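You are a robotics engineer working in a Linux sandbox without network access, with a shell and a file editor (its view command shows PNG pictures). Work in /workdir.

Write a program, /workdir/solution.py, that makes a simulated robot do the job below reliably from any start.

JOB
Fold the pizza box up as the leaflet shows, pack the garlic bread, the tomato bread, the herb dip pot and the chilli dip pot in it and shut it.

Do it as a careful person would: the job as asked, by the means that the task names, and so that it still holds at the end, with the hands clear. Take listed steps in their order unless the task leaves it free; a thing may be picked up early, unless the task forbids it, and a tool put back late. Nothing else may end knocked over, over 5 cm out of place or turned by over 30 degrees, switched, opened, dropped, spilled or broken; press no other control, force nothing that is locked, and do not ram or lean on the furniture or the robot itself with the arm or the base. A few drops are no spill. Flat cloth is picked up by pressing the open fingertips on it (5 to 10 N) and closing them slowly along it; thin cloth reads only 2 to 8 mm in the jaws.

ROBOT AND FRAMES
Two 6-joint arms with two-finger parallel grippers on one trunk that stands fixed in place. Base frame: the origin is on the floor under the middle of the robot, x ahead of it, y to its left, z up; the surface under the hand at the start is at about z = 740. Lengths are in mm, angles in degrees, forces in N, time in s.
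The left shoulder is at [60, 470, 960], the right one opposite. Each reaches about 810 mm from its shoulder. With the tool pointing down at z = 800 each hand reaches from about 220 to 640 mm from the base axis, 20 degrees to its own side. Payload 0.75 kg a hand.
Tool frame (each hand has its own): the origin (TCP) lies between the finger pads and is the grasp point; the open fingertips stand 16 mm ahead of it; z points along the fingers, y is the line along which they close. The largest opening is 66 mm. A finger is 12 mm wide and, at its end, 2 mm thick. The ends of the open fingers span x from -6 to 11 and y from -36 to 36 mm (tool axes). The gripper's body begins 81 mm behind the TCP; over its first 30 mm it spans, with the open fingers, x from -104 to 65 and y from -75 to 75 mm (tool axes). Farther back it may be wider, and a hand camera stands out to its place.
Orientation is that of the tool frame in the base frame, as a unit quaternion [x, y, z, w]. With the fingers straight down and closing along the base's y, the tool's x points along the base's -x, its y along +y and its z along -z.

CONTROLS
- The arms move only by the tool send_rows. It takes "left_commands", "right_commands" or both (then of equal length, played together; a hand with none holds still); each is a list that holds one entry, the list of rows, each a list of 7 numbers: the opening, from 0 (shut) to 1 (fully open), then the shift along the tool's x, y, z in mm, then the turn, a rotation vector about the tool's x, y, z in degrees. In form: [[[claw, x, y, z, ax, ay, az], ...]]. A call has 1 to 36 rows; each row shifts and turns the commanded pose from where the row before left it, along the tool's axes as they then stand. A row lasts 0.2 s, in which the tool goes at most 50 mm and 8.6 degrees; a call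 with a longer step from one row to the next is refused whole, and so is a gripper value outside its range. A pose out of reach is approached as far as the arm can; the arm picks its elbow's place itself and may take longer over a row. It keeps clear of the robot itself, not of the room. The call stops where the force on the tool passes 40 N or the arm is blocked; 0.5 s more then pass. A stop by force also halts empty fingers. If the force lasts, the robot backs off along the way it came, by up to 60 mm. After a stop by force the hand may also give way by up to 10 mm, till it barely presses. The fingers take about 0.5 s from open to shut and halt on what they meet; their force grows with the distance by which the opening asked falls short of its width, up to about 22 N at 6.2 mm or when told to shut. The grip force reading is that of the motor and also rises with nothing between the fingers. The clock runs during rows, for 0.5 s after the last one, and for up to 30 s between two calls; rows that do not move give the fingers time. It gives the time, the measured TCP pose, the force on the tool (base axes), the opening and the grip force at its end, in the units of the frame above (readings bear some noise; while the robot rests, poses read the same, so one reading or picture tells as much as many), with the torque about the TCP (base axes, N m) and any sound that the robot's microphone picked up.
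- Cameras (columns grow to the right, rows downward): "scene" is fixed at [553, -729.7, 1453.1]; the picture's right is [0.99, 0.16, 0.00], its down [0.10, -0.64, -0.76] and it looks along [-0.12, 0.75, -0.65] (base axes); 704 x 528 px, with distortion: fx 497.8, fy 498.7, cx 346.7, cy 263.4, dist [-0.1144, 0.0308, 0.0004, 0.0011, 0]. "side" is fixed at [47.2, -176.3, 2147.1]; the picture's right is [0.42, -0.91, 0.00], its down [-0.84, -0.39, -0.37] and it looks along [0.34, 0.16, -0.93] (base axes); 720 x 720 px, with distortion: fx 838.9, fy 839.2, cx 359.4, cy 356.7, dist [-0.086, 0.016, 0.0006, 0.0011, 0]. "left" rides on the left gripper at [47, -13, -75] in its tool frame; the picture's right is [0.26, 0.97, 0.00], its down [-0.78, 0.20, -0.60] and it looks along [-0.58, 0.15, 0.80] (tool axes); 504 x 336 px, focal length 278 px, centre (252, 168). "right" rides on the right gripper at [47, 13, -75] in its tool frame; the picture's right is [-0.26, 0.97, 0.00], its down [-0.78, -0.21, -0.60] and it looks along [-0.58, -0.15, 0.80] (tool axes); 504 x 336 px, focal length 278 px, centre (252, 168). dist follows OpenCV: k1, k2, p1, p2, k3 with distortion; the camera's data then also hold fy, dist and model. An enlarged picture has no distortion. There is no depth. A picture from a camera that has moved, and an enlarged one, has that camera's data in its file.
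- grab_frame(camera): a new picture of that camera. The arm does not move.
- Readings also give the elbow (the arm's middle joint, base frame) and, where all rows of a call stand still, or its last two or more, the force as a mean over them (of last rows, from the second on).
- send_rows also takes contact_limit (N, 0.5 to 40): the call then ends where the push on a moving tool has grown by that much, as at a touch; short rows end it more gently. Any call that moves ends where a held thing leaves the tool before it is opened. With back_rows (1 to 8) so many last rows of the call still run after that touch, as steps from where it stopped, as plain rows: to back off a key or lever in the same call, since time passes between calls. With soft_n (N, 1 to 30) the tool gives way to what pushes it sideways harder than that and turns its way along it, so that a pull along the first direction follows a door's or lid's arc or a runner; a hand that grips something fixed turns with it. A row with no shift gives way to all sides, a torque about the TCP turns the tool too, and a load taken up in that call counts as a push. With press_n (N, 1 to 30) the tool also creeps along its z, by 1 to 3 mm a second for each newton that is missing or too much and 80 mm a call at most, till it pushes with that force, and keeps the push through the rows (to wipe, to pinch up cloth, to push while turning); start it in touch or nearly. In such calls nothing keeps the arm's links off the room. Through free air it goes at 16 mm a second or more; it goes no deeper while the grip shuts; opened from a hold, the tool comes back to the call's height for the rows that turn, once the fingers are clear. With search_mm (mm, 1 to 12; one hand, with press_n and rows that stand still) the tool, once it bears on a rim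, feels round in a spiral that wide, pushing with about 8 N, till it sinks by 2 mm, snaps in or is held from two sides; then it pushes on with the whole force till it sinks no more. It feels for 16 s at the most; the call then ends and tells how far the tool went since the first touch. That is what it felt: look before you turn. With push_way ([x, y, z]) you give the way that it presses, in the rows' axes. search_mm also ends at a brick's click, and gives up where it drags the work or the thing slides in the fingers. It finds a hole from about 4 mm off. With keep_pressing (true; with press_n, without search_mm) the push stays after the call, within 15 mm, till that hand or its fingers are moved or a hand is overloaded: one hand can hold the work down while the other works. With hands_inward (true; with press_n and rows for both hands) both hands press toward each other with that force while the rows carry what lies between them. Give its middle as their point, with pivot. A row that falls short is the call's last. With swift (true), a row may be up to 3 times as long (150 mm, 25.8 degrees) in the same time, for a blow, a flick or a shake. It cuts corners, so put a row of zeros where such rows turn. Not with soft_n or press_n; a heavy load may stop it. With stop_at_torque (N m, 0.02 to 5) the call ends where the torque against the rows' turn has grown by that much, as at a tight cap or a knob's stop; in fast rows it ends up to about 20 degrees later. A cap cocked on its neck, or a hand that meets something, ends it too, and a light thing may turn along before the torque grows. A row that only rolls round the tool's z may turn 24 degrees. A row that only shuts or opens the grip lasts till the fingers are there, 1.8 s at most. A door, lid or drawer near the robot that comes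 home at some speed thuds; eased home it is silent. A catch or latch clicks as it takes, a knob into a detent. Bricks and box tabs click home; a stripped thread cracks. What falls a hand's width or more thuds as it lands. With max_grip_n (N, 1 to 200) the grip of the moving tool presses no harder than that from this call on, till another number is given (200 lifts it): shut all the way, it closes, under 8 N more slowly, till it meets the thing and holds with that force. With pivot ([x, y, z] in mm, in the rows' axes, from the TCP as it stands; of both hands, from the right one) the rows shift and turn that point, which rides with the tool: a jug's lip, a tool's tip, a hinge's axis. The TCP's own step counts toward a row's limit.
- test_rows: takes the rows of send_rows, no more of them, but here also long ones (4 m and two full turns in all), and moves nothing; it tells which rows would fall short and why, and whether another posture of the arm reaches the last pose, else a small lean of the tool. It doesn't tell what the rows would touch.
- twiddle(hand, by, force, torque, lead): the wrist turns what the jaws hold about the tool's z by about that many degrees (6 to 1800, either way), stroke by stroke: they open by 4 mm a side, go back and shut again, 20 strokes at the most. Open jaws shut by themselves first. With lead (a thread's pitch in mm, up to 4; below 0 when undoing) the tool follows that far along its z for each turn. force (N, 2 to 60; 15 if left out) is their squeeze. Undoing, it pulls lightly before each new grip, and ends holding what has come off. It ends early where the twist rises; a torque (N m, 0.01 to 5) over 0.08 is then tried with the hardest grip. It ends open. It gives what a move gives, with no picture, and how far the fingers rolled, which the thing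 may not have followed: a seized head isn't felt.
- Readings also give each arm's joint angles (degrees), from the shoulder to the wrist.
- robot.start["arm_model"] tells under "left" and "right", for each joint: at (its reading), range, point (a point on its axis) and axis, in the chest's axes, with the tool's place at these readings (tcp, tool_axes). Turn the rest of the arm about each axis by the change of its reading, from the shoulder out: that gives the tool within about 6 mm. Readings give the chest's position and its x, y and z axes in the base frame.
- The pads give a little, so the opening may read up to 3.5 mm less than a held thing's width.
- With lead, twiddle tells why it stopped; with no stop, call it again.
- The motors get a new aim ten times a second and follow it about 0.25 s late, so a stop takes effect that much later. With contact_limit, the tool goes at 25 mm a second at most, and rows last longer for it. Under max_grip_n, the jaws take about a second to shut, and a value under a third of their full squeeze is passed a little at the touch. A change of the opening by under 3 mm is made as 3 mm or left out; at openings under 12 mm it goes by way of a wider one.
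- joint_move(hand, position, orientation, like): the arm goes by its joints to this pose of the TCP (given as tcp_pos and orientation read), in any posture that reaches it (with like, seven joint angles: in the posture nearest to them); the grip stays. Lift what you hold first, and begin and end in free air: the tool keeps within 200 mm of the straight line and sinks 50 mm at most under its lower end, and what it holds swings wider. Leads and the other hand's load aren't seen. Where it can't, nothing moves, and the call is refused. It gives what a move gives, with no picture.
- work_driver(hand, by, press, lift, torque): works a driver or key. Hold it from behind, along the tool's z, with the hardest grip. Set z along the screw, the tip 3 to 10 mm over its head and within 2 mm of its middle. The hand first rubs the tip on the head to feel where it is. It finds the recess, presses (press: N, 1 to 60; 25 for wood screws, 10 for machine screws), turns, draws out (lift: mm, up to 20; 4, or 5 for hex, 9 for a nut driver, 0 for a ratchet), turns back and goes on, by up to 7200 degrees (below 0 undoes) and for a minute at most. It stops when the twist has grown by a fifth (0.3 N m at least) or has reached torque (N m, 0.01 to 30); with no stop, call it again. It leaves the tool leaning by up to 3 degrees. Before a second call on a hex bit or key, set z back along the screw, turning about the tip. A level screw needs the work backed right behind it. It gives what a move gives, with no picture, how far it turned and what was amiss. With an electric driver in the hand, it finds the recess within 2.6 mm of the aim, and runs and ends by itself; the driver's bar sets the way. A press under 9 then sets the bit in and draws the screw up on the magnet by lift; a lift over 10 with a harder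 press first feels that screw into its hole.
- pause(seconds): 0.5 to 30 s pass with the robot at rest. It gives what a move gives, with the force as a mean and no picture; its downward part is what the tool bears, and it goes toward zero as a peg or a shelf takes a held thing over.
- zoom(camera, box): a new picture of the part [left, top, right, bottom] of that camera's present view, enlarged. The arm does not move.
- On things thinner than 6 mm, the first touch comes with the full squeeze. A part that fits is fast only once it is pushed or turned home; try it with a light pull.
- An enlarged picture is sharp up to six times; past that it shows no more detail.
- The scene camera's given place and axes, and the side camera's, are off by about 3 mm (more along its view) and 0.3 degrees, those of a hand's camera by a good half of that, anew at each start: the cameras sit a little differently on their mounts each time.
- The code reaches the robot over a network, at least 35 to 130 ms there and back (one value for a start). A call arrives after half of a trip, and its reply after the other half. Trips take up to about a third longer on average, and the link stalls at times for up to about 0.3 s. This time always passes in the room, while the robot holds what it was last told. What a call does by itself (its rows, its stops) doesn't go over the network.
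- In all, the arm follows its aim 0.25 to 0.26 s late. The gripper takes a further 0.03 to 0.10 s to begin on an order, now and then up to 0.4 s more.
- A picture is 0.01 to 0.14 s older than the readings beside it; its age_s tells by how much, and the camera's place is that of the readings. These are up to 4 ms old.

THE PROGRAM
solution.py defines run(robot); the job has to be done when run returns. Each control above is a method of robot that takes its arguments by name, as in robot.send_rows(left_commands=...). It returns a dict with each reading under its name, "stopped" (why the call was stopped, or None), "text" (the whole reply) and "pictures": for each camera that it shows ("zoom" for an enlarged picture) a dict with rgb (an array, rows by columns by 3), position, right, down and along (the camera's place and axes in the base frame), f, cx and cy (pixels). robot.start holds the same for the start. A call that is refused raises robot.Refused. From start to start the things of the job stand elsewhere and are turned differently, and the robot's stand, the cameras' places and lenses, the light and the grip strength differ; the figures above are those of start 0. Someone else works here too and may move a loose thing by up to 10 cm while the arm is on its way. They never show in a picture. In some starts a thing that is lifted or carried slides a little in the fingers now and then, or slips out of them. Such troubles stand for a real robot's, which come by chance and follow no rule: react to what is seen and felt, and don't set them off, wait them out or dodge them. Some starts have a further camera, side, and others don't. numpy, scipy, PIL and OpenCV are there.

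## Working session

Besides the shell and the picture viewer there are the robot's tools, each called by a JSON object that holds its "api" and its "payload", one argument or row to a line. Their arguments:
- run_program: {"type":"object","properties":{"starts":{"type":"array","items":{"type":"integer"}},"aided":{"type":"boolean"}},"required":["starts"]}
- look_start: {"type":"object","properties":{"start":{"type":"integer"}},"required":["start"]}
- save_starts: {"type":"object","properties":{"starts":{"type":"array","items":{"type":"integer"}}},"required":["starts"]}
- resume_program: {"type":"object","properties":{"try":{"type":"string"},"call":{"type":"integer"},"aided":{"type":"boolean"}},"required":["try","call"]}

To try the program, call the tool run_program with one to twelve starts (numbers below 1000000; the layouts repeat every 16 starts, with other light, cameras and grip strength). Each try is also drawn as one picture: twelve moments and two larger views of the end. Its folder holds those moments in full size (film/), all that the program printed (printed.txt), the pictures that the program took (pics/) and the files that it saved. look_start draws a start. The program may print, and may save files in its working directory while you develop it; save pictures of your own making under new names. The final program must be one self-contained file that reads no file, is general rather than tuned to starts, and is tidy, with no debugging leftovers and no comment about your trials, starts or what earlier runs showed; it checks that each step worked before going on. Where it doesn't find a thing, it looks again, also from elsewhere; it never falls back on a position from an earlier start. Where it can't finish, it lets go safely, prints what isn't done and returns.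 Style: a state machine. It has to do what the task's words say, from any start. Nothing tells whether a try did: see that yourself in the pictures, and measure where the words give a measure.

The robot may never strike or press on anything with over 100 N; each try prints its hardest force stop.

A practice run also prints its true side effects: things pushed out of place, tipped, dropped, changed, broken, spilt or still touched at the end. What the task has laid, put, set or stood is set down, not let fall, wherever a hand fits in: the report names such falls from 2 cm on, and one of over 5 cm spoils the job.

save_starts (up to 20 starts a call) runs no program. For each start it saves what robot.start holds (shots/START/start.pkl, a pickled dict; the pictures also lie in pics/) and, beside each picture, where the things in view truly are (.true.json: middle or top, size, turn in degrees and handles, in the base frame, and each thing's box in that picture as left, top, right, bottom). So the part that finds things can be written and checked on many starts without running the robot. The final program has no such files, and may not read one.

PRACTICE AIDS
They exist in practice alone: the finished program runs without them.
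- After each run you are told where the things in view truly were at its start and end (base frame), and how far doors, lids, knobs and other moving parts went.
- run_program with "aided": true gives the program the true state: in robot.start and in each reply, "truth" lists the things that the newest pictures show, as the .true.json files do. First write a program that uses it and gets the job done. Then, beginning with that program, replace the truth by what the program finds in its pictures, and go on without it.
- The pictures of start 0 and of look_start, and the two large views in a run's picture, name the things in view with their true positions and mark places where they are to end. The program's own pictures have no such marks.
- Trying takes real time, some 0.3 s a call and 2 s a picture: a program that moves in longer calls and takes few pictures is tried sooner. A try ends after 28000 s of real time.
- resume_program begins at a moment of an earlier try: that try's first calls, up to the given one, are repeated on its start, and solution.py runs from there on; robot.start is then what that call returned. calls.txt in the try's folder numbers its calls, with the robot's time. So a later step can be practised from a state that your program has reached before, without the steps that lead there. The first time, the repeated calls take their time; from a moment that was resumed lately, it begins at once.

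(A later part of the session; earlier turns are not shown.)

{"api": "run_program", "payload": {
  "starts": [211,223,224,225,226,227,228,229,230,231,232,233]
}}

```text
start 211: the program ran to its end; ended at 1668 s after 756 calls; force stops 0; side effects: none; picture: runs/133_start211/film.png
truly, at the start (base frame, mm): pizza box middle [485.0, 182.0, 741.0], turned -176.0 degrees; garlic bread middle [350.0, 481.0, 750.0], turned -114.0 degrees; pizza box inside top [486.0, 181.0, 743.0], turned -176.0 degrees; tomato bread middle [637.0, 473.0, 750.0], turned -93.0 degrees; herb dip pot middle [395.0, -296.0, 751.0], turned -83.0 degrees; chilli dip pot middle [642.0, -185.0, 751.0], turned -112.0 degrees; pizza box right front ear middle [362.0, 296.0, 741.0], turned to -0.0 degrees (shut 90.0, open 0.0); pizza box right lid wing middle [396.0, -64.0, 741.0], turned to 0.0 degrees (shut 90.0, open 0.0); pizza box inner wall middle [473.0, 357.0, 741.0], turned to 0.0 degrees (shut 90.0, open 0.0); pizza box wall top middle [475.0, 330.0, 741.0], turned to -0.0 degrees (shut 90.0, open 0.0); pizza box front wall middle [477.0, 303.0, 741.0], turned to -0.0 degrees (shut 90.0, open 0.0); pizza box right side middle [370.0, 174.0, 741.0], turned to 0.0 degrees (shut 90.0, open 0.0); pizza box right back ear middle [378.0, 54.0, 741.0], turned to 0.0 degrees (shut 90.0, open 0.0); pizza box lid middle [502.0, -54.0, 741.0], turned to 0.0 degrees (shut 90.0, open 0.0); pizza box lid flap middle [509.0, -164.0, 741.0], turned to 0.0 degrees (shut 90.0, open 0.0); pizza box back wall middle [494.0, 62.0, 741.0], turned to -0.0 degrees (shut 90.0, open 0.0)
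truly, at the end (base frame, mm): pizza box middle [378.0, 228.0, 741.0], turned 180.0 degrees; garlic bread middle [411.0, 250.0, 753.0], turned -179.0 degrees; pizza box inside top [378.0, 227.0, 743.0], turned 180.0 degrees; tomato bread middle [339.0, 253.0, 753.0], turned 1.0 degrees; herb dip pot middle [413.0, 177.0, 754.0], turned 157.0 degrees; chilli dip pot middle [345.0, 177.0, 754.0], turned -52.0 degrees; pump barrel middle [405.0, -492.0, 794.0], turned -90.0 degrees; pump plunger middle [405.0, -438.0, 811.0], turned -90.0 degrees; pump barrel middle [405.0, -382.0, 794.0], turned -90.0 degrees; pizza box wall top middle [378.0, 322.0, 790.0], turned to 84.4 degrees (shut 90.0, open 0.0); pump plunger middle [405.0, -548.0, 811.0], turned -90.0 degrees; pizza box right front ear middle [316.0, 322.0, 766.0], turned to 89.6 degrees (shut 90.0, open 0.0); pizza box front wall middle [378.0, 325.0, 766.0], turned to 89.4 degrees (shut 90.0, open 0.0); pizza box inner wall middle [378.0, 318.0, 767.0], turned to 94.7 degrees (shut 90.0, open 0.0); pizza box lid flap middle [378.0, 314.0, 763.0], turned to 87.2 degrees (shut 90.0, open 0.0); pizza box left front ear middle [440.0, 322.0, 766.0], turned to 89.6 degrees (shut 90.0, open 0.0)
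truly, parts that move: pizza box right front ear turns from 90 (shut) to 0 (open) degrees: -0 at the start, -47.2 to 151.2 on the way, 89.6 at the end; pizza box right lid wing turns from 90 (shut) to 0 (open) degrees: 0 at the start, 0 to 160.5 on the way, 87.8 at the end; pizza box inner wall turns from 90 (shut) to 0 (open) degrees: 0 at the start, -0.2 to 105.3 on the way, 94.7 at the end; pizza box wall top turns from 90 (shut) to 0 (open) degrees: -0 at the start, -0.1 to 97.4 on the way, 84.4 at the end; pizza box front wall turns from 90 (shut) to 0 (open) degrees: -0 at the start, -0.1 to 90.5 on the way, 89.4 at the end; pizza box right side turns from 90 (shut) to 0 (open) degrees: 0 at the start, 0 to 151.4 on the way, 89.5 at the end; pizza box right back ear turns from 90 (shut) to 0 (open) degrees: 0 at the start, -46.1 to 154 on the way, 89.5 at the end; pizza box lid turns from 90 (shut) to 0 (open) degrees: 0 at the start, -14.5 to 92.9 on the way, 92.9 at the end
The box is folded, packed and shut.

start 223: the program ran to its end; ended at 1601 s after 713 calls; force stops 1, the hardest at 40 N; side effects: none; picture: runs/133_start223/film.png
truly, at the start (base frame, mm): pizza box middle [447.0, 134.0, 741.0], turned -176.0 degrees; garlic bread middle [465.0, 433.0, 750.0], turned -69.0 degrees; pizza box inside top [448.0, 132.0, 743.0], turned -176.0 degrees; tomato bread middle [642.0, 459.0, 750.0], turned -116.0 degrees; herb dip pot middle [453.0, -312.0, 751.0], turned -82.0 degrees; chilli dip pot middle [661.0, -163.0, 751.0], turned -134.0 degrees; pizza box right back ear middle [340.0, 6.0, 741.0], turned to 0.0 degrees (shut 90.0, open 0.0); pizza box right lid wing middle [357.0, -112.0, 741.0], turned to 0.0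 degrees (shut 90.0, open 0.0); pizza box right side middle [332.0, 126.0, 741.0], turned to 0.0 degrees (shut 90.0, open 0.0); pizza box back wall middle [455.0, 13.0, 741.0], turned to -0.0 degrees (shut 90.0, open 0.0); pizza box lid middle [463.0, -102.0, 741.0], turned to 0.0 degrees (shut 90.0, open 0.0); pizza box lid flap middle [470.0, -213.0, 741.0], turned to 0.0 degrees (shut 90.0, open 0.0); pizza box right front ear middle [324.0, 248.0, 741.0], turned to -0.0 degrees (shut 90.0, open 0.0); pizza box front wall middle [440.0, 254.0, 741.0], turned to -0.0 degrees (shut 90.0, open 0.0); pizza box wall top middle [438.0, 281.0, 741.0], turned to -0.0 degrees (shut 90.0, open 0.0); pizza box left lid wing middle [569.0, -99.0, 741.0], turned to 0.0 degrees (shut 90.0, open 0.0)
truly, at the end (base frame, mm): pizza box middle [421.0, 138.0, 741.0], turned -179.0 degrees; garlic bread middle [454.0, 159.0, 753.0], turned 179.0 degrees; pizza box inside top [421.0, 136.0, 743.0], turned -179.0 degrees; tomato bread middle [382.0, 159.0, 753.0], turned -178.0 degrees; herb dip pot middle [457.0, 81.0, 754.0], turned -141.0 degrees; chilli dip pot middle [390.0, 85.0, 754.0], turned -73.0 degrees; pump barrel middle [355.0, -492.0, 794.0], turned -90.0 degrees; pump plunger middle [355.0, -438.0, 811.0], turned -90.0 degrees; pump barrel middle [355.0, -382.0, 794.0], turned -90.0 degrees; pump plunger middle [355.0, -548.0, 811.0], turned -90.0 degrees; pizza box wall top middle [420.0, 231.0, 790.0], turned to 84.4 degrees (shut 90.0, open 0.0); pizza box right front ear middle [357.0, 230.0, 766.0], turned to 89.6 degrees (shut 90.0, open 0.0); sauce jar middle [520.0, -545.0, 780.0], turned -93.0 degrees; pizza box front wall middle [420.0, 235.0, 766.0],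 turned to 89.4 degrees (shut 90.0, open 0.0); pump lid middle [511.0, -416.0, 768.0], turned -86.0 degrees; pizza box inner wall middle [420.0, 227.0, 767.0], turned to 94.7 degrees (shut 90.0, open 0.0)
truly, parts that move: pizza box right back ear turns from 90 (shut) to 0 (open) degrees: 0 at the start, -44.2 to 153.7 on the way, 89.5 at the end; pizza box right lid wing turns from 90 (shut) to 0 (open) degrees: 0 at the start, 0 to 171.3 on the way, 87.8 at the end; pizza box right side turns from 90 (shut) to 0 (open) degrees: 0 at the start, 0 to 150.7 on the way, 89.5 at the end; pizza box back wall turns from 90 (shut) to 0 (open) degrees: -0 at the start, -0.7 to 90.6 on the way, 88.6 at the end; pizza box lid turns from 90 (shut) to 0 (open) degrees: 0 at the start, -11.9 to 93.4 on the way, 93.4 at the end; pizza box lid flap turns from 90 (shut) to 0 (open) degrees: 0 at the start, -26.1 to 125.3 on the way, 86.5 at the end; pizza box right front ear turns from 90 (shut) to 0 (open) degrees: -0 at the start, -44.2 to 152.8 on the way, 89.6 at the end; pizza box front wall turns from 90 (shut) to 0 (open) degrees: -0 at the start, -0.2 to 90.5 on the way, 89.4 at the end
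The box is folded, packed and shut.

start 224: the program ran to its end; ended at 1995 s after 894 calls; force stops 1, the hardest at 40 N; side effects: none; picture: runs/133_start224/film.png
truly, at the start (base frame, mm): pizza box middle [421.0, 93.0, 741.0], turned 170.0 degrees; garlic bread middle [545.0, 350.0, 750.0], turned -57.0 degrees; pizza box inside top [421.0, 91.0, 743.0], turned 170.0 degrees; tomato bread middle [670.0, 433.0, 750.0], turned -63.0 degrees; herb dip pot middle [491.0, -306.0, 751.0], turned -114.0 degrees; chilli dip pot middle [623.0, -308.0, 751.0], turned -76.0 degrees; pizza box front wall middle [441.0, 212.0, 741.0], turned to -0.0 degrees (shut 90.0, open 0.0); pizza box wall top middle [446.0, 239.0, 741.0], turned to -0.0 degrees (shut 90.0, open 0.0); pizza box right front ear middle [328.0, 233.0, 741.0], turned to -0.0 degrees (shut 90.0, open 0.0); pizza box inner wall middle [450.0, 265.0, 741.0], turned to 0.0 degrees (shut 90.0, open 0.0); pizza box right side middle [307.0, 112.0, 741.0], turned to 0.0 degrees (shut 90.0, open 0.0); pizza box lid middle [382.0, -140.0, 741.0], turned to 0.0 degrees (shut 90.0, open 0.0); pizza box right lid wing middle [277.0, -126.0, 741.0], turned to 0.0 degrees (shut 90.0, open 0.0); pizza box left front ear middle [555.0, 194.0, 741.0], turned to -0.0 degrees (shut 90.0, open 0.0); pizza box back wall middle [401.0, -26.0, 741.0], turned to -0.0 degrees (shut 90.0, open 0.0); pizza box lid flap middle [364.0, -250.0, 741.0], turned to 0.0 degrees (shut 90.0, open 0.0)
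truly, at the end (base frame, mm): pizza box middle [379.0, 198.0, 741.0], turned -179.0 degrees; garlic bread middle [413.0, 226.0, 753.0], turned -180.0 degrees; pizza box inside top [379.0, 196.0, 743.0], turned -179.0 degrees; tomato bread middle [345.0, 219.0, 753.0], turned 0.0 degrees; herb dip pot middle [416.0, 146.0, 754.0], turned -113.0 degrees; chilli dip pot middle [345.0, 142.0, 754.0], turned -15.0 degrees; pump barrel middle [405.0, -492.0, 794.0], turned -90.0 degrees; pump plunger middle [405.0, -438.0, 811.0], turned -90.0 degrees; pump barrel middle [405.0, -382.0, 794.0], turned -90.0 degrees; pump plunger middle [405.0, -548.0, 811.0], turned -90.0 degrees; pizza box wall top middle [378.0, 291.0, 790.0], turned to 84.4 degrees (shut 90.0, open 0.0); pizza box right front ear middle [315.0, 290.0, 766.0], turned to 89.6 degrees (shut 90.0, open 0.0); pizza box front wall middle [378.0, 294.0, 766.0], turned to 89.4 degrees (shut 90.0, open 0.0); pizza box inner wall middle [378.0, 287.0, 767.0], turned to 94.7 degrees (shut 90.0, open 0.0); pizza box lid flap middle [378.0, 283.0, 765.0], turned to 86.1 degrees (shut 90.0, open 0.0); pizza box left front ear middle [440.0, 292.0, 766.0], turned to 89.6 degrees (shut 90.0, open 0.0)
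truly, parts that move: pizza box front wall turns from 90 (shut) to 0 (open) degrees: -0 at the start, -0.2 to 90.5 on the way, 89.4 at the end; pizza box wall top turns from 90 (shut) to 0 (open) degrees: -0 at the start, -0.1 to 97 on the way, 84.4 at the end; pizza box right front ear turns from 90 (shut) to 0 (open) degrees: -0 at the start, -53.8 to 150.8 on the way, 89.6 at the end; pizza box inner wall turns from 90 (shut) to 0 (open) degrees: 0 at the start, -1 to 105.2 on the way, 94.7 at the end; pizza box right side turns from 90 (shut) to 0 (open) degrees: 0 at the start, 0 to 153.3 on the way, 89.5 at the end; pizza box lid turns from 90 (shut) to 0 (open) degrees: 0 at the start, -12.2 to 93.7 on the way, 93.7 at the end; pizza box right lid wing turns from 90 (shut) to 0 (open) degrees: 0 at the start, 0 to 165 on the way, 91.3 at the end; pizza box left front ear turns from 90 (shut) to 0 (open) degrees: -0 at the start, -23.8 to 152.7 on the way, 89.6 at the end
While the last check: the box does not look as expected
The box is folded, packed and shut.

start 225: the program ran to its end; ended at 1520 s after 708 calls; force stops 0; side effects: none; picture: runs/133_start225/film.png
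truly, at the start (base frame, mm): pizza box middle [366.0, 99.0, 741.0], turned 173.0 degrees; garlic bread middle [299.0, 477.0, 750.0], turned -86.0 degrees; pizza box inside top [366.0, 98.0, 743.0], turned 173.0 degrees; tomato bread middle [551.0, 505.0, 750.0], turned -66.0 degrees; herb dip pot middle [448.0, -315.0, 751.0], turned -81.0 degrees; chilli dip pot middle [648.0, -183.0, 751.0], turned -80.0 degrees; pizza box back wall middle [351.0, -20.0, 741.0], turned to -0.0 degrees (shut 90.0, open 0.0); pizza box lid middle [337.0, -135.0, 741.0], turned to 0.0 degrees (shut 90.0, open 0.0); pizza box right back ear middle [237.0, -6.0, 741.0], turned to 0.0 degrees (shut 90.0, open 0.0); pizza box left back ear middle [466.0, -34.0, 741.0], turned to 0.0 degrees (shut 90.0, open 0.0); pizza box right lid wing middle [232.0, -125.0, 741.0], turned to 0.0 degrees (shut 90.0, open 0.0); pizza box left lid wing middle [442.0, -151.0, 741.0], turned to 0.0 degrees (shut 90.0, open 0.0); pizza box lid flap middle [324.0, -245.0, 741.0], turned to 0.0 degrees (shut 90.0, open 0.0); pizza box wall top middle [384.0, 247.0, 741.0], turned to -0.0 degrees (shut 90.0, open 0.0); pizza box front wall middle [380.0, 219.0, 741.0], turned to -0.0 degrees (shut 90.0, open 0.0); pizza box inner wall middle [387.0, 273.0, 741.0], turned to 0.0 degrees (shut 90.0, open 0.0)
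truly, at the end (base frame, mm): pizza box middle [422.0, 119.0, 741.0], turned -178.0 degrees; garlic bread middle [455.0, 152.0, 753.0], turned 4.0 degrees; pizza box inside top [422.0, 117.0, 743.0], turned -178.0 degrees; tomato bread middle [387.0, 149.0, 753.0], turned 3.0 degrees; herb dip pot middle [457.0, 75.0, 754.0], turned -79.0 degrees; chilli dip pot middle [390.0, 64.0, 754.0], turned -18.0 degrees; pump barrel middle [355.0, -382.0, 794.0], turned -90.0 degrees; pump plunger middle [355.0, -438.0, 811.0], turned -90.0 degrees; pump barrel middle [355.0, -492.0, 794.0], turned -90.0 degrees; pump plunger middle [355.0, -548.0, 811.0], turned -90.0 degrees; sauce jar middle [520.0, -545.0, 780.0], turned -93.0 degrees; pump lid middle [511.0, -416.0, 768.0], turned -86.0 degrees; pizza box wall top middle [419.0, 213.0, 790.0], turned to 86.2 degrees (shut 90.0, open 0.0); pizza box right front ear middle [356.0, 210.0, 766.0], turned to 89.6 degrees (shut 90.0, open 0.0); pizza box front wall middle [418.0, 216.0, 766.0], turned to 89.4 degrees (shut 90.0, open 0.0); pizza box inner wall middle [419.0, 209.0, 766.0], turned to 92.9 degrees (shut 90.0, open 0.0)
truly, parts that move: pizza box back wall turns from 90 (shut) to 0 (open) degrees: -0 at the start, -1.1 to 90.6 on the way, 87.5 at the end; pizza box lid turns from 90 (shut) to 0 (open) degrees: 0 at the start, -11 to 93.5 on the way, 93.5 at the end; pizza box right back ear turns from 90 (shut) to 0 (open) degrees: 0 at the start, -40.2 to 152.5 on the way, 89.5 at the end; pizza box left back ear turns from 90 (shut) to 0 (open) degrees: 0 at the start, -26.2 to 150.5 on the way, 89.4 at the end; pizza box right lid wing turns from 90 (shut) to 0 (open) degrees: 0 at the start, 0 to 165.8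 on the way, 94.4 at the end; pizza box left lid wing turns from 90 (shut) to 0 (open) degrees: 0 at the start, 0 to 172 on the way, 102 at the end; pizza box lid flap turns from 90 (shut) to 0 (open) degrees: 0 at the start, -24.9 to 124.7 on the way, 86.2 at the end; pizza box wall top turns from 90 (shut) to 0 (open) degrees: -0 at the start, -0.1 to 97.5 on the way, 86.2 at the end
The box is folded, packed and shut.

start 226: the program ran to its end; ended at 1673 s after 748 calls; force stops 1, the hardest at 40 N; side effects: none; picture: runs/133_start226/film.png
truly, at the start (base frame, mm): pizza box middle [411.0, 154.0, 741.0], turned 159.0 degrees; garlic bread middle [466.0, 466.0, 750.0], turned -105.0 degrees; pizza box inside top [410.0, 153.0, 743.0], turned 159.0 degrees; tomato bread middle [671.0, 419.0, 750.0], turned -102.0 degrees; herb dip pot middle [401.0, -296.0, 751.0], turned -76.0 degrees; chilli dip pot middle [588.0, -284.0, 751.0], turned -108.0 degrees; pizza box lid middle [328.0, -67.0, 741.0], turned to 0.0 degrees (shut 90.0, open 0.0); pizza box back wall middle [369.0, 41.0, 741.0], turned to -0.0 degrees (shut 90.0, open 0.0); pizza box left lid wing middle [426.0, -107.0, 741.0], turned to 0.0 degrees (shut 90.0, open 0.0); pizza box right lid wing middle [228.0, -33.0, 741.0], turned to 0.0 degrees (shut 90.0, open 0.0); pizza box left back ear middle [477.0, 1.0, 741.0], turned to 0.0 degrees (shut 90.0, open 0.0); pizza box lid flap middle [289.0, -171.0, 741.0], turned to 0.0 degrees (shut 90.0, open 0.0); pizza box right back ear middle [261.0, 82.0, 741.0], turned to 0.0 degrees (shut 90.0, open 0.0); pizza box right side middle [303.0, 195.0, 741.0], turned to 0.0 degrees (shut 90.0, open 0.0); pizza box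 right front ear middle [346.0, 309.0, 741.0], turned to -0.0 degrees (shut 90.0, open 0.0); pizza box front wall middle [453.0, 267.0, 741.0], turned to -0.0 degrees (shut 90.0, open 0.0)
truly, at the end (base frame, mm): pizza box middle [429.0, 167.0, 741.0], turned -179.0 degrees; garlic bread middle [464.0, 191.0, 753.0], turned -179.0 degrees; pizza box inside top [429.0, 166.0, 743.0], turned -179.0 degrees; tomato bread middle [392.0, 190.0, 753.0], turned 3.0 degrees; herb dip pot middle [465.0, 116.0, 754.0], turned -53.0 degrees; chilli dip pot middle [392.0, 112.0, 754.0], turned -107.0 degrees; pump barrel middle [355.0, -492.0, 794.0], turned -90.0 degrees; pump plunger middle [355.0, -438.0, 811.0], turned -90.0 degrees; pump barrel middle [355.0, -382.0, 794.0], turned -90.0 degrees; pump plunger middle [355.0, -548.0, 811.0], turned -90.0 degrees; pizza box wall top middle [427.0, 261.0, 790.0], turned to 86.2 degrees (shut 90.0, open 0.0); pizza box right front ear middle [365.0, 259.0, 766.0], turned to 89.6 degrees (shut 90.0, open 0.0); pizza box front wall middle [427.0, 264.0, 766.0], turned to 89.4 degrees (shut 90.0, open 0.0); pizza box inner wall middle [427.0, 257.0, 766.0], turned to 92.9 degrees (shut 90.0, open 0.0); pizza box lid flap middle [427.0, 253.0, 763.0], turned to 85.9 degrees (shut 90.0, open 0.0); sauce jar middle [520.0, -545.0, 780.0], turned -93.0 degrees
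truly, parts that move: pizza box lid turns from 90 (shut) to 0 (open) degrees: 0 at the start, -13.3 to 93.9 on the way, 93.9 at the end; pizza box back wall turns from 90 (shut) to 0 (open) degrees: -0 at the start, -1.2 to 90.6 on the way, 88.1 at the end; pizza box left lid wing turns from 90 (shut) to 0 (open) degrees: 0 at the start, 0 to 172 on the way, 102.2 at the end; pizza box right lid wing turns from 90 (shut) to 0 (open) degrees: 0 at the start, 0 to 164.6 on the way, 87.8 at the end; pizza box left back ear turns from 90 (shut) to 0 (open) degrees: 0 at the start, -28.7 to 152.5 on the way, 90.1 at the end; pizza box lid flap turns from 90 (shut) to 0 (open) degrees: 0 at the start, -22.1 to 125 on the way, 85.9 at the end; pizza box right back ear turns from 90 (shut) to 0 (open) degrees: 0 at the start, -34.5 to 148.8 on the way, 90.1 at the end; pizza box right side turns from 90 (shut) to 0 (open) degrees: 0 at the start, 0 to 148.3 on the way, 89.6 at the end
While raising the front wall: stopped in row 6 (left hand): the force on the tool passed its limit at 40 N (the readings are from after the stop); the commanded pose is now the measured one
The box is folded, packed and shut.

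start 227: the program ran to its end; ended at 1840 s after 860 calls; force stops 0; side effects: none; picture: runs/133_start227/film.png
truly, at the start (base frame, mm): pizza box middle [485.0, 182.0, 741.0], turned -176.0 degrees; garlic bread middle [350.0, 481.0, 750.0], turned -114.0 degrees; pizza box inside top [486.0, 181.0, 743.0], turned -176.0 degrees; tomato bread middle [637.0, 473.0, 750.0], turned -93.0 degrees; herb dip pot middle [395.0, -296.0, 751.0], turned -83.0 degrees; chilli dip pot middle [642.0, -185.0, 751.0], turned -112.0 degrees; pizza box right front ear middle [362.0, 296.0, 741.0], turned to -0.0 degrees (shut 90.0, open 0.0); pizza box front wall middle [477.0, 303.0, 741.0], turned to -0.0 degrees (shut 90.0, open 0.0); pizza box wall top middle [475.0, 330.0, 741.0], turned to -0.0 degrees (shut 90.0, open 0.0); pizza box inner wall middle [473.0, 357.0, 741.0], turned to 0.0 degrees (shut 90.0, open 0.0); pizza box right side middle [370.0, 174.0, 741.0], turned to 0.0 degrees (shut 90.0, open 0.0); pizza box left front ear middle [592.0, 312.0, 741.0], turned to -0.0 degrees (shut 90.0, open 0.0); pizza box right lid wing middle [396.0, -64.0, 741.0], turned to 0.0 degrees (shut 90.0, open 0.0); pizza box right back ear middle [378.0, 54.0, 741.0], turned to 0.0 degrees (shut 90.0, open 0.0); pizza box left side middle [601.0, 190.0, 741.0], turned to 0.0 degrees (shut 90.0, open 0.0); pizza box back wall middle [494.0, 62.0, 741.0], turned to -0.0 degrees (shut 90.0, open 0.0)
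truly, at the end (base frame, mm): pizza box middle [373.0, 200.0, 741.0], turned -179.0 degrees; garlic bread middle [406.0, 228.0, 753.0], turned -177.0 degrees; pizza box inside top [373.0, 199.0, 743.0], turned -179.0 degrees; tomato bread middle [338.0, 230.0, 753.0], turned 2.0 degrees; herb dip pot middle [409.0, 151.0, 754.0], turned 158.0 degrees; chilli dip pot middle [340.0, 145.0, 754.0], turned -56.0 degrees; pump barrel middle [405.0, -492.0, 794.0], turned -90.0 degrees; pump plunger middle [405.0, -438.0, 811.0], turned -90.0 degrees; pump barrel middle [405.0, -382.0, 794.0], turned -90.0 degrees; pump plunger middle [405.0, -548.0, 811.0], turned -90.0 degrees; pizza box wall top middle [371.0, 294.0, 790.0], turned to 83.3 degrees (shut 90.0, open 0.0); pizza box right front ear middle [309.0, 293.0, 766.0], turned to 89.6 degrees (shut 90.0, open 0.0); pizza box front wall middle [371.0, 297.0, 766.0], turned to 89.4 degrees (shut 90.0, open 0.0); pizza box inner wall middle [371.0, 290.0, 767.0], turned to 95.8 degrees (shut 90.0, open 0.0); pizza box lid flap middle [371.0, 286.0, 766.0], turned to 86.0 degrees (shut 90.0, open 0.0); pizza box left front ear middle [434.0, 295.0, 766.0], turned to 89.6 degrees (shut 90.0, open 0.0)
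truly, parts that move: pizza box right front ear turns from 90 (shut) to 0 (open) degrees: -0 at the start, -38.3 to 151.1 on the way, 89.6 at the end; pizza box front wall turns from 90 (shut) to 0 (open) degrees: -0 at the start, -0.2 to 90.5 on the way, 89.4 at the end; pizza box wall top turns from 90 (shut) to 0 (open) degrees: -0 at the start, -0.1 to 97.5 on the way, 83.3 at the end; pizza box inner wall turns from 90 (shut) to 0 (open) degrees: 0 at the start, -4.1 to 107.2 on the way, 95.8 at the end; pizza box right side turns from 90 (shut) to 0 (open) degrees: 0 at the start, 0 to 149.2 on the way, 89.5 at the end; pizza box left front ear turns from 90 (shut) to 0 (open) degrees: -0 at the start, -27.7 to 153.7 on the way, 89.6 at the end; pizza box right lid wing turns from 90 (shut) to 0 (open) degrees: 0 at the start, 0 to 172 on the way, 87.8 at the end; pizza box right back ear turns from 90 (shut) to 0 (open) degrees: 0 at the start, -38.2 to 152 on the way, 89.8 at the end
The box is folded, packed and shut.

start 228: the program ran to its end; ended at 1702 s after 763 calls; force stops 1, the hardest at 40 N; side effects: none; picture: runs/133_start228/film.png
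truly, at the start (base frame, mm): pizza box middle [422.0, 91.0, 741.0], turned 175.0 degrees; garlic bread middle [334.0, 348.0, 750.0], turned -77.0 degrees; pizza box inside top [422.0, 89.0, 743.0], turned 175.0 degrees; tomato bread middle [469.0, 378.0, 750.0], turned -99.0 degrees; herb dip pot middle [525.0, -312.0, 751.0], turned -84.0 degrees; chilli dip pot middle [648.0, -255.0, 751.0], turned -120.0 degrees; pizza box right back ear middle [297.0, -19.0, 741.0], turned to 0.0 degrees (shut 90.0, open 0.0); pizza box right front ear middle [317.0, 223.0, 741.0], turned to -0.0 degrees (shut 90.0, open 0.0); pizza box right lid wing middle [296.0, -139.0, 741.0], turned to 0.0 degrees (shut 90.0, open 0.0); pizza box front wall middle [432.0, 211.0, 741.0], turned to -0.0 degrees (shut 90.0, open 0.0); pizza box wall top middle [435.0, 238.0, 741.0], turned to -0.0 degrees (shut 90.0, open 0.0); pizza box inner wall middle [437.0, 265.0, 741.0], turned to 0.0 degrees (shut 90.0, open 0.0); pizza box back wall middle [412.0, -30.0, 741.0], turned to -0.0 degrees (shut 90.0, open 0.0); pizza box right side middle [307.0, 101.0, 741.0], turned to 0.0 degrees (shut 90.0, open 0.0); pizza box lid middle [402.0, -145.0, 741.0], turned to 0.0 degrees (shut 90.0, open 0.0); pizza box left front ear middle [548.0, 203.0, 741.0], turned to -0.0 degrees (shut 90.0, open 0.0)
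truly, at the end (base frame, mm): pizza box middle [375.0, 218.0, 741.0], turned -179.0 degrees; garlic bread middle [406.0, 252.0, 753.0], turned 1.0 degrees; pizza box inside top [375.0, 216.0, 743.0], turned -179.0 degrees; tomato bread middle [339.0, 243.0, 753.0], turned -179.0 degrees; herb dip pot middle [412.0, 166.0, 754.0], turned 128.0 degrees; chilli dip pot middle [342.0, 162.0, 754.0], turned -58.0 degrees; pump barrel middle [405.0, -492.0, 794.0], turned -90.0 degrees; pump plunger middle [405.0, -438.0, 811.0], turned -90.0 degrees; pump barrel middle [405.0, -382.0, 794.0], turned -90.0 degrees; pump plunger middle [405.0, -548.0, 811.0], turned -90.0 degrees; pizza box wall top middle [373.0, 311.0, 790.0], turned to 85.2 degrees (shut 90.0, open 0.0); pizza box right front ear middle [311.0, 310.0, 766.0], turned to 89.6 degrees (shut 90.0, open 0.0); pizza box front wall middle [373.0, 315.0, 766.0], turned to 89.4 degrees (shut 90.0, open 0.0); pizza box inner wall middle [374.0, 307.0, 766.0], turned to 94.0 degrees (shut 90.0, open 0.0); pizza box lid flap middle [374.0, 303.0, 767.0], turned to 86.2 degrees (shut 90.0, open 0.0); pizza box left front ear middle [436.0, 312.0, 766.0], turned to 89.6 degrees (shut 90.0, open 0.0)
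truly, parts that move: pizza box right back ear turns from 90 (shut) to 0 (open) degrees: 0 at the start, -31 to 147 on the way, 89.4 at the end; pizza box right front ear turns from 90 (shut) to 0 (open) degrees: -0 at the start, -31.1 to 152.8 on the way, 89.6 at the end; pizza box right lid wing turns from 90 (shut) to 0 (open) degrees: 0 at the start, 0 to 171.4 on the way, 88.2 at the end; pizza box front wall turns from 90 (shut) to 0 (open) degrees: -0 at the start, -0.2 to 90.5 on the way, 89.4 at the end; pizza box wall top turns from 90 (shut) to 0 (open) degrees: -0 at the start, -0.1 to 97.6 on the way, 85.2 at the end; pizza box inner wall turns from 90 (shut) to 0 (open) degrees: 0 at the start, -3.5 to 105.5 on the way, 94 at the end; pizza box back wall turns from 90 (shut) to 0 (open) degrees: -0 at the start, -1.2 to 90.5 on the way, 87.5 at the end; pizza box right side turns from 90 (shut) to 0 (open) degrees: 0 at the start, 0 to 147.5 on the way, 89.5 at the end
While raising the front wall: stopped in row 1 (right hand): the force on the tool passed its limit at 40 N (the readings are from after the stop); the commanded pose is now the measured one
The box is folded, packed and shut.

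start 229: the program ran to its end; ended at 1638 s after 734 calls; force stops 0; side effects: none; picture: runs/133_start229/film.png
truly, at the start (base frame, mm): pizza box middle [481.0, 116.0, 741.0], turned -179.0 degrees; garlic bread middle [457.0, 434.0, 750.0], turned -86.0 degrees; pizza box inside top [481.0, 114.0, 743.0], turned -179.0 degrees; tomato bread middle [592.0, 399.0, 750.0], turned -94.0 degrees; herb dip pot middle [540.0, -309.0, 751.0], turned -72.0 degrees; chilli dip pot middle [693.0, -250.0, 751.0], turned -72.0 degrees; pizza box inner wall middle [478.0, 291.0, 741.0], turned to 0.0 degrees (shut 90.0, open 0.0); pizza box wall top middle [478.0, 264.0, 741.0], turned to -0.0 degrees (shut 90.0, open 0.0); pizza box front wall middle [479.0, 237.0, 741.0], turned to -0.0 degrees (shut 90.0, open 0.0); pizza box right front ear middle [363.0, 236.0, 741.0], turned to -0.0 degrees (shut 90.0, open 0.0); pizza box left front ear middle [594.0, 240.0, 741.0], turned to -0.0 degrees (shut 90.0, open 0.0); pizza box right lid wing middle [380.0, -126.0, 741.0], turned to 0.0 degrees (shut 90.0, open 0.0); pizza box right back ear middle [368.0, -7.0, 741.0], turned to 0.0 degrees (shut 90.0, open 0.0); pizza box right side middle [365.0, 114.0, 741.0], turned to 0.0 degrees (shut 90.0, open 0.0); pizza box lid middle [486.0, -120.0, 741.0], turned to 0.0 degrees (shut 90.0, open 0.0); pizza box back wall middle [483.0, -5.0, 741.0], turned to -0.0 degrees (shut 90.0, open 0.0)
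truly, at the end (base frame, mm): pizza box middle [415.0, 218.0, 741.0], turned -179.0 degrees; garlic bread middle [445.0, 259.0, 753.0], turned 2.0 degrees; pizza box inside top [415.0, 217.0, 743.0], turned -179.0 degrees; tomato bread middle [375.0, 243.0, 753.0], turned 180.0 degrees; herb dip pot middle [449.0, 169.0, 754.0], turned -130.0 degrees; chilli dip pot middle [382.0, 162.0, 754.0], turned -11.0 degrees; pump barrel middle [455.0, -492.0, 794.0], turned -90.0 degrees; pump plunger middle [455.0, -438.0, 811.0], turned -90.0 degrees; pump barrel middle [455.0, -382.0, 794.0], turned -90.0 degrees; pizza box wall top middle [413.0, 312.0, 790.0], turned to 83.4 degrees (shut 90.0, open 0.0); pump plunger middle [455.0, -548.0, 811.0], turned -90.0 degrees; pizza box right front ear middle [350.0, 310.0, 766.0], turned to 89.6 degrees (shut 90.0, open 0.0); pizza box front wall middle [413.0, 315.0, 766.0], turned to 89.4 degrees (shut 90.0, open 0.0); pizza box inner wall middle [413.0, 308.0, 767.0], turned to 95.7 degrees (shut 90.0, open 0.0); pizza box lid flap middle [413.0, 304.0, 767.0], turned to 87.3 degrees (shut 90.0, open 0.0); pizza box left front ear middle [476.0, 313.0, 766.0], turned to 89.6 degrees (shut 90.0, open 0.0)
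truly, parts that move: pizza box inner wall turns from 90 (shut) to 0 (open) degrees: 0 at the start, -2.9 to 107.8 on the way, 95.7 at the end; pizza box wall top turns from 90 (shut) to 0 (open) degrees: -0 at the start, -0.1 to 96.6 on the way, 83.4 at the end; pizza box front wall turns from 90 (shut) to 0 (open) degrees: -0 at the start, -0.2 to 90.5 on the way, 89.4 at the end; pizza box right front ear turns from 90 (shut) to 0 (open) degrees: -0 at the start, -30.9 to 150.6 on the way, 89.6 at the end; pizza box left front ear turns from 90 (shut) to 0 (open) degrees: -0 at the start, -23.3 to 152.3 on the way, 89.6 at the end; pizza box right lid wing turns from 90 (shut) to 0 (open) degrees: 0 at the start, 0 to 172 on the way, 88.5 at the end; pizza box right back ear turns from 90 (shut) to 0 (open) degrees: 0 at the start, -30.9 to 155.5 on the way, 90.2 at the end; pizza box right side turns from 90 (shut) to 0 (open) degrees: 0 at the start, 0 to 147.4 on the way, 89.3 at the end
While folding wings and flap: the box does not look as expected
The box is folded, packed and shut.

start 230: the program ran to its end; ended at 1621 s after 729 calls; force stops 0; side effects: none; picture: runs/133_start230/film.png
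truly, at the start (base frame, mm): pizza box middle [474.0, 84.0, 741.0], turned 155.0 degrees; garlic bread middle [414.0, 384.0, 750.0], turned -88.0 degrees; pizza box inside top [474.0, 83.0, 743.0], turned 155.0 degrees; tomato bread middle [621.0, 368.0, 750.0], turned -78.0 degrees; herb dip pot middle [651.0, -157.0, 751.0], turned -111.0 degrees; chilli dip pot middle [659.0, -254.0, 751.0], turned -135.0 degrees; pump plunger middle [455.0, -548.0, 811.0], turned -90.0 degrees; drip tray middle [410.0, -735.0, 749.0], turned -88.0 degrees; pump barrel middle [455.0, -492.0, 794.0], turned -90.0 degrees; pizza box right front ear middle [420.0, 244.0, 741.0], turned to -0.0 degrees (shut 90.0, open 0.0); pizza box right side middle [369.0, 133.0, 741.0], turned to 0.0 degrees (shut 90.0, open 0.0); pump plunger middle [455.0, -438.0, 811.0], turned -90.0 degrees; pizza box wall top middle [536.0, 219.0, 741.0], turned to -0.0 degrees (shut 90.0, open 0.0); pizza box front wall middle [525.0, 194.0, 741.0], turned to -0.0 degrees (shut 90.0, open 0.0); pizza box inner wall middle [547.0, 244.0, 741.0], turned to 0.0 degrees (shut 90.0, open 0.0); pump barrel middle [455.0, -382.0, 794.0], turned -90.0 degrees
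truly, at the end (base frame, mm): pizza box middle [414.0, 199.0, 741.0], turned -179.0 degrees; garlic bread middle [447.0, 225.0, 753.0], turned -180.0 degrees; pizza box inside top [414.0, 198.0, 743.0], turned -179.0 degrees; tomato bread middle [378.0, 228.0, 753.0], turned 2.0 degrees; herb dip pot middle [448.0, 148.0, 754.0], turned -51.0 degrees; chilli dip pot middle [377.0, 145.0, 754.0], turned -73.0 degrees; pump barrel middle [455.0, -492.0, 794.0], turned -90.0 degrees; pump plunger middle [455.0, -438.0, 811.0], turned -90.0 degrees; pump barrel middle [455.0, -382.0, 794.0], turned -90.0 degrees; pump plunger middle [455.0, -548.0, 811.0], turned -90.0 degrees; pizza box wall top middle [413.0, 293.0, 790.0], turned to 85.0 degrees (shut 90.0, open 0.0); pizza box right front ear middle [351.0, 292.0, 766.0], turned to 89.6 degrees (shut 90.0, open 0.0); pizza box front wall middle [413.0, 296.0, 766.0], turned to 89.4 degrees (shut 90.0, open 0.0); pizza box inner wall middle [413.0, 289.0, 766.0], turned to 94.1 degrees (shut 90.0, open 0.0); pizza box lid flap middle [413.0, 285.0, 766.0], turned to 86.9 degrees (shut 90.0, open 0.0); pizza box left front ear middle [476.0, 294.0, 766.0], turned to 89.6 degrees (shut 90.0, open 0.0)
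truly, parts that move: pizza box right front ear turns from 90 (shut) to 0 (open) degrees: -0 at the start, -38.2 to 154.7 on the way, 89.6 at the end; pizza box right side turns from 90 (shut) to 0 (open) degrees: 0 at the start, 0 to 149.1 on the way, 89.4 at the end; pizza box wall top turns from 90 (shut) to 0 (open) degrees: -0 at the start, -0.1 to 97.1 on the way, 85 at the end; pizza box front wall turns from 90 (shut) to 0 (open) degrees: -0 at the start, -0.2 to 90.6 on the way, 89.4 at the end; pizza box inner wall turns from 90 (shut) to 0 (open) degrees: 0 at the start, -4.7 to 112.1 on the way, 94.1 at the end; pizza box lid flap turns from 90 (shut) to 0 (open) degrees: 0 at the start, -26.1 to 125.6 on the way, 86.9 at the end; pizza box lid turns from 90 (shut) to 0 (open) degrees: 0 at the start, -13.3 to 93 on the way, 93 at the end; pizza box left lid wing turns from 90 (shut) to 0 (open) degrees: 0 at the start, 0 to 172 on the way, 102.2 at the end
The box is folded, packed and shut.

start 231: the program ran to its end; ended at 1561 s after 693 calls; force stops 0; side effects: none; picture: runs/133_start231/film.png
truly, at the start (base frame, mm): pizza box middle [488.0, 145.0, 741.0], turned 171.0 degrees; garlic bread middle [342.0, 406.0, 750.0], turned -54.0 degrees; pizza box inside top [488.0, 144.0, 743.0], turned 171.0 degrees; tomato bread middle [632.0, 476.0, 750.0], turned -93.0 degrees; herb dip pot middle [453.0, -300.0, 751.0], turned -60.0 degrees; chilli dip pot middle [591.0, -276.0, 751.0], turned -118.0 degrees; pizza box right lid wing middle [345.0, -74.0, 741.0], turned to 0.0 degrees (shut 90.0, open 0.0); pizza box lid middle [450.0, -88.0, 741.0], turned to 0.0 degrees (shut 90.0, open 0.0); pizza box right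 back ear middle [355.0, 45.0, 741.0], turned to 0.0 degrees (shut 90.0, open 0.0); pizza box back wall middle [469.0, 26.0, 741.0], turned to -0.0 degrees (shut 90.0, open 0.0); pizza box lid flap middle [433.0, -197.0, 741.0], turned to 0.0 degrees (shut 90.0, open 0.0); pizza box right front ear middle [394.0, 285.0, 741.0], turned to -0.0 degrees (shut 90.0, open 0.0); pizza box right side middle [374.0, 164.0, 741.0], turned to 0.0 degrees (shut 90.0, open 0.0); pizza box left lid wing middle [554.0, -108.0, 741.0], turned to 0.0 degrees (shut 90.0, open 0.0); pizza box front wall middle [508.0, 265.0, 741.0], turned to -0.0 degrees (shut 90.0, open 0.0); pizza box wall top middle [512.0, 292.0, 741.0], turned to -0.0 degrees (shut 90.0, open 0.0)
truly, at the end (base frame, mm): pizza box middle [422.0, 129.0, 741.0], turned -179.0 degrees; garlic bread middle [458.0, 160.0, 753.0], turned -178.0 degrees; pizza box inside top [422.0, 128.0, 743.0], turned -179.0 degrees; tomato bread middle [388.0, 156.0, 753.0], turned 2.0 degrees; herb dip pot middle [453.0, 72.0, 754.0], turned -119.0 degrees; chilli dip pot middle [382.0, 79.0, 754.0], turned -118.0 degrees; pump barrel middle [355.0, -492.0, 794.0], turned -90.0 degrees; pump plunger middle [355.0, -438.0, 811.0], turned -90.0 degrees; pump barrel middle [355.0, -382.0, 794.0], turned -90.0 degrees; pump plunger middle [355.0, -548.0, 811.0], turned -90.0 degrees; pizza box wall top middle [420.0, 223.0, 790.0], turned to 84.3 degrees (shut 90.0, open 0.0); pizza box right front ear middle [358.0, 222.0, 766.0], turned to 89.6 degrees (shut 90.0, open 0.0); sauce jar middle [520.0, -545.0, 780.0], turned -93.0 degrees; pump lid middle [511.0, -416.0, 768.0], turned -86.0 degrees; pizza box front wall middle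 [420.0, 226.0, 766.0], turned to 89.4 degrees (shut 90.0, open 0.0); pizza box inner wall middle [420.0, 219.0, 767.0], turned to 94.8 degrees (shut 90.0, open 0.0)
truly, parts that move: pizza box right lid wing turns from 90 (shut) to 0 (open) degrees: 0 at the start, 0 to 165.2 on the way, 87.9 at the end; pizza box lid turns from 90 (shut) to 0 (open) degrees: 0 at the start, -12.8 to 93.5 on the way, 93.5 at the end; pizza box right back ear turns from 90 (shut) to 0 (open) degrees: 0 at the start, -54.5 to 152.8 on the way, 89.6 at the end; pizza box back wall turns from 90 (shut) to 0 (open) degrees: -0 at the start, -0.3 to 90.6 on the way, 87.5 at the end; pizza box lid flap turns from 90 (shut) to 0 (open) degrees: 0 at the start, -26 to 126.2 on the way, 86.2 at the end; pizza box right front ear turns from 90 (shut) to 0 (open) degrees: -0 at the start, -54.5 to 150.4 on the way, 89.6 at the end; pizza box right side turns from 90 (shut) to 0 (open) degrees: 0 at the start, 0 to 153.5 on the way, 89.5 at the end; pizza box left lid wing turns from 90 (shut) to 0 (open) degrees: 0 at the start, 0 to 172 on the way, 102.1 at the end
The box is folded, packed and shut.

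start 232: the program ran to its end; ended at 1704 s after 764 calls; force stops 0; side effects: none; picture: runs/133_start232/film.png
truly, at the start (base frame, mm): pizza box middle [446.0, 170.0, 741.0], turned -176.0 degrees; garlic bread middle [613.0, 402.0, 750.0], turned -90.0 degrees; pizza box inside top [446.0, 169.0, 743.0], turned -176.0 degrees; tomato bread middle [649.0, 506.0, 750.0], turned -90.0 degrees; herb dip pot middle [519.0, -301.0, 751.0], turned -71.0 degrees; chilli dip pot middle [684.0, -240.0, 751.0], turned -134.0 degrees; pizza box wall top middle [434.0, 318.0, 741.0], turned to -0.0 degrees (shut 90.0, open 0.0); pizza box inner wall middle [432.0, 345.0, 741.0], turned to 0.0 degrees (shut 90.0, open 0.0); pizza box front wall middle [437.0, 291.0, 741.0], turned to -0.0 degrees (shut 90.0, open 0.0); pizza box right lid wing middle [358.0, -76.0, 741.0], turned to 0.0 degrees (shut 90.0, open 0.0); pizza box left front ear middle [552.0, 301.0, 741.0], turned to -0.0 degrees (shut 90.0, open 0.0); pizza box right front ear middle [321.0, 284.0, 741.0], turned to -0.0 degrees (shut 90.0, open 0.0); pizza box lid middle [464.0, -65.0, 741.0], turned to 0.0 degrees (shut 90.0, open 0.0); pizza box right back ear middle [340.0, 42.0, 741.0], turned to 0.0 degrees (shut 90.0, open 0.0); pizza box lid flap middle [472.0, -176.0, 741.0], turned to 0.0 degrees (shut 90.0, open 0.0); pizza box left side middle [561.0, 179.0, 741.0], turned to 0.0 degrees (shut 90.0, open 0.0)
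truly, at the end (base frame, mm): pizza box middle [420.0, 203.0, 741.0], turned -180.0 degrees; garlic bread middle [451.0, 234.0, 753.0], turned 2.0 degrees; pizza box inside top [420.0, 201.0, 743.0], turned -180.0 degrees; herb dip pot middle [458.0, 151.0, 754.0], turned -126.0 degrees; pump barrel middle [455.0, -382.0, 794.0], turned -90.0 degrees; pump barrel middle [455.0, -492.0, 794.0], turned -90.0 degrees; pump plunger middle [455.0, -438.0, 811.0], turned -90.0 degrees; pump plunger middle [455.0, -548.0, 811.0], turned -90.0 degrees; pizza box wall top middle [420.0, 296.0, 790.0], turned to 86.3 degrees (shut 90.0, open 0.0); pizza box right front ear middle [357.0, 296.0, 766.0], turned to 89.6 degrees (shut 90.0, open 0.0); pizza box front wall middle [420.0, 299.0, 766.0], turned to 89.4 degrees (shut 90.0, open 0.0); pizza box inner wall middle [420.0, 292.0, 766.0], turned to 92.9 degrees (shut 90.0, open 0.0); pizza box lid flap middle [420.0, 288.0, 765.0], turned to 85.8 degrees (shut 90.0, open 0.0); pizza box left front ear middle [482.0, 296.0, 766.0], turned to 89.6 degrees (shut 90.0, open 0.0); pizza box right side middle [329.0, 202.0, 766.0], turned to 89.5 degrees (shut 90.0, open 0.0); pizza box right lid wing middle [333.0, 198.0, 768.0], turned to 87.8 degrees (shut 90.0, open 0.0)
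truly, parts that move: pizza box wall top turns from 90 (shut) to 0 (open) degrees: -0 at the start, -0.1 to 97.3 on the way, 86.3 at the end; pizza box inner wall turns from 90 (shut) to 0 (open) degrees: 0 at the start, -3.9 to 107.7 on the way, 92.9 at the end; pizza box front wall turns from 90 (shut) to 0 (open) degrees: -0 at the start, -0.2 to 90.5 on the way, 89.4 at the end; pizza box right lid wing turns from 90 (shut) to 0 (open) degrees: 0 at the start, 0 to 168.5 on the way, 87.8 at the end; pizza box left front ear turns from 90 (shut) to 0 (open) degrees: -0 at the start, -25 to 154.2 on the way, 89.6 at the end; pizza box right front ear turns from 90 (shut) to 0 (open) degrees: -0 at the start, -39.5 to 152.7 on the way, 89.6 at the end; pizza box lid turns from 90 (shut) to 0 (open) degrees: 0 at the start, -11.3 to 93.9 on the way, 93.9 at the end; pizza box right back ear turns from 90 (shut) to 0 (open) degrees: 0 at the start, -39.4 to 150.8 on the way, 89.4 at the end
While folding wings and flap: stopped in row 14 (left hand): the held thing left the tool; the commanded pose is now the measured one
The box is folded, packed and shut.

start 233: the program ran to its end; ended at 1616 s after 720 calls; force stops 0; side effects: none; picture: runs/133_start233/film.png
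truly, at the start (base frame, mm): pizza box middle [387.0, 186.0, 741.0], turned 175.0 degrees; garlic bread middle [364.0, 472.0, 750.0], turned -104.0 degrees; pizza box inside top [387.0, 184.0, 743.0], turned 175.0 degrees; tomato bread middle [571.0, 475.0, 750.0], turned -109.0 degrees; herb dip pot middle [329.0, -294.0, 751.0], turned -54.0 degrees; chilli dip pot middle [624.0, -279.0, 751.0], turned -91.0 degrees; pizza box lid middle [365.0, -49.0, 741.0], turned to 0.0 degrees (shut 90.0, open 0.0); pizza box right lid wing middle [260.0, -43.0, 741.0], turned to 0.0 degrees (shut 90.0, open 0.0); pizza box back wall middle [376.0, 66.0, 741.0], turned to -0.0 degrees (shut 90.0, open 0.0); pizza box left lid wing middle [470.0, -62.0, 741.0], turned to 0.0 degrees (shut 90.0, open 0.0); pizza box front wall middle [398.0, 306.0, 741.0], turned to -0.0 degrees (shut 90.0, open 0.0); pizza box wall top middle [401.0, 333.0, 741.0], turned to -0.0 degrees (shut 90.0, open 0.0); pizza box lid flap middle [355.0, -160.0, 741.0], turned to 0.0 degrees (shut 90.0, open 0.0); pizza box right front ear middle [283.0, 318.0, 741.0], turned to -0.0 degrees (shut 90.0, open 0.0); pizza box right back ear middle [261.0, 77.0, 741.0], turned to 0.0 degrees (shut 90.0, open 0.0); pizza box inner wall middle [403.0, 360.0, 741.0], turned to 0.0 degrees (shut 90.0, open 0.0)
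truly, at the end (base frame, mm): pizza box middle [361.0, 236.0, 741.0], turned -179.0 degrees; garlic bread middle [394.0, 263.0, 753.0], turned -178.0 degrees; pizza box inside top [361.0, 234.0, 743.0], turned -179.0 degrees; tomato bread middle [326.0, 265.0, 753.0], turned -178.0 degrees; herb dip pot middle [402.0, 185.0, 754.0], turned 37.0 degrees; chilli dip pot middle [325.0, 183.0, 754.0], turned -60.0 degrees; pump barrel middle [355.0, -492.0, 794.0], turned -90.0 degrees; pump plunger middle [355.0, -438.0, 811.0], turned -90.0 degrees; pump barrel middle [355.0, -382.0, 794.0], turned -90.0 degrees; pump plunger middle [355.0, -548.0, 811.0], turned -90.0 degrees; pizza box wall top middle [360.0, 330.0, 790.0], turned to 87.8 degrees (shut 90.0, open 0.0); pizza box right front ear middle [297.0, 329.0, 766.0], turned to 89.6 degrees (shut 90.0, open 0.0); pizza box front wall middle [360.0, 333.0, 766.0], turned to 89.4 degrees (shut 90.0, open 0.0); pizza box inner wall middle [360.0, 326.0, 766.0], turned to 91.4 degrees (shut 90.0, open 0.0); pizza box lid flap middle [360.0, 321.0, 765.0], turned to 85.6 degrees (shut 90.0, open 0.0); pizza box left front ear middle [422.0, 331.0, 766.0], turned to 89.6 degrees (shut 90.0, open 0.0)
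truly, parts that move: pizza box lid turns from 90 (shut) to 0 (open) degrees: 0 at the start, -11.3 to 94.1 on the way, 94.1 at the end; pizza box right lid wing turns from 90 (shut) to 0 (open) degrees: 0 at the start, 0 to 171.5 on the way, 87.9 at the end; pizza box back wall turns from 90 (shut) to 0 (open) degrees: -0 at the start, -0.6 to 90.6 on the way, 87.5 at the end; pizza box left lid wing turns from 90 (shut) to 0 (open) degrees: 0 at the start, 0 to 172 on the way, 102 at the end; pizza box front wall turns from 90 (shut) to 0 (open) degrees: -0 at the start, -0.1 to 90.5 on the way, 89.4 at the end; pizza box wall top turns from 90 (shut) to 0 (open) degrees: -0 at the start, -0.1 to 97.4 on the way, 87.8 at the end; pizza box lid flap turns from 90 (shut) to 0 (open) degrees: 0 at the start, -25.7 to 125.8 on the way, 85.6 at the end; pizza box right front ear turns from 90 (shut) to 0 (open) degrees: -0 at the start, -52 to 151.1 on the way, 89.6 at the end
The box is folded, packed and shut.
```

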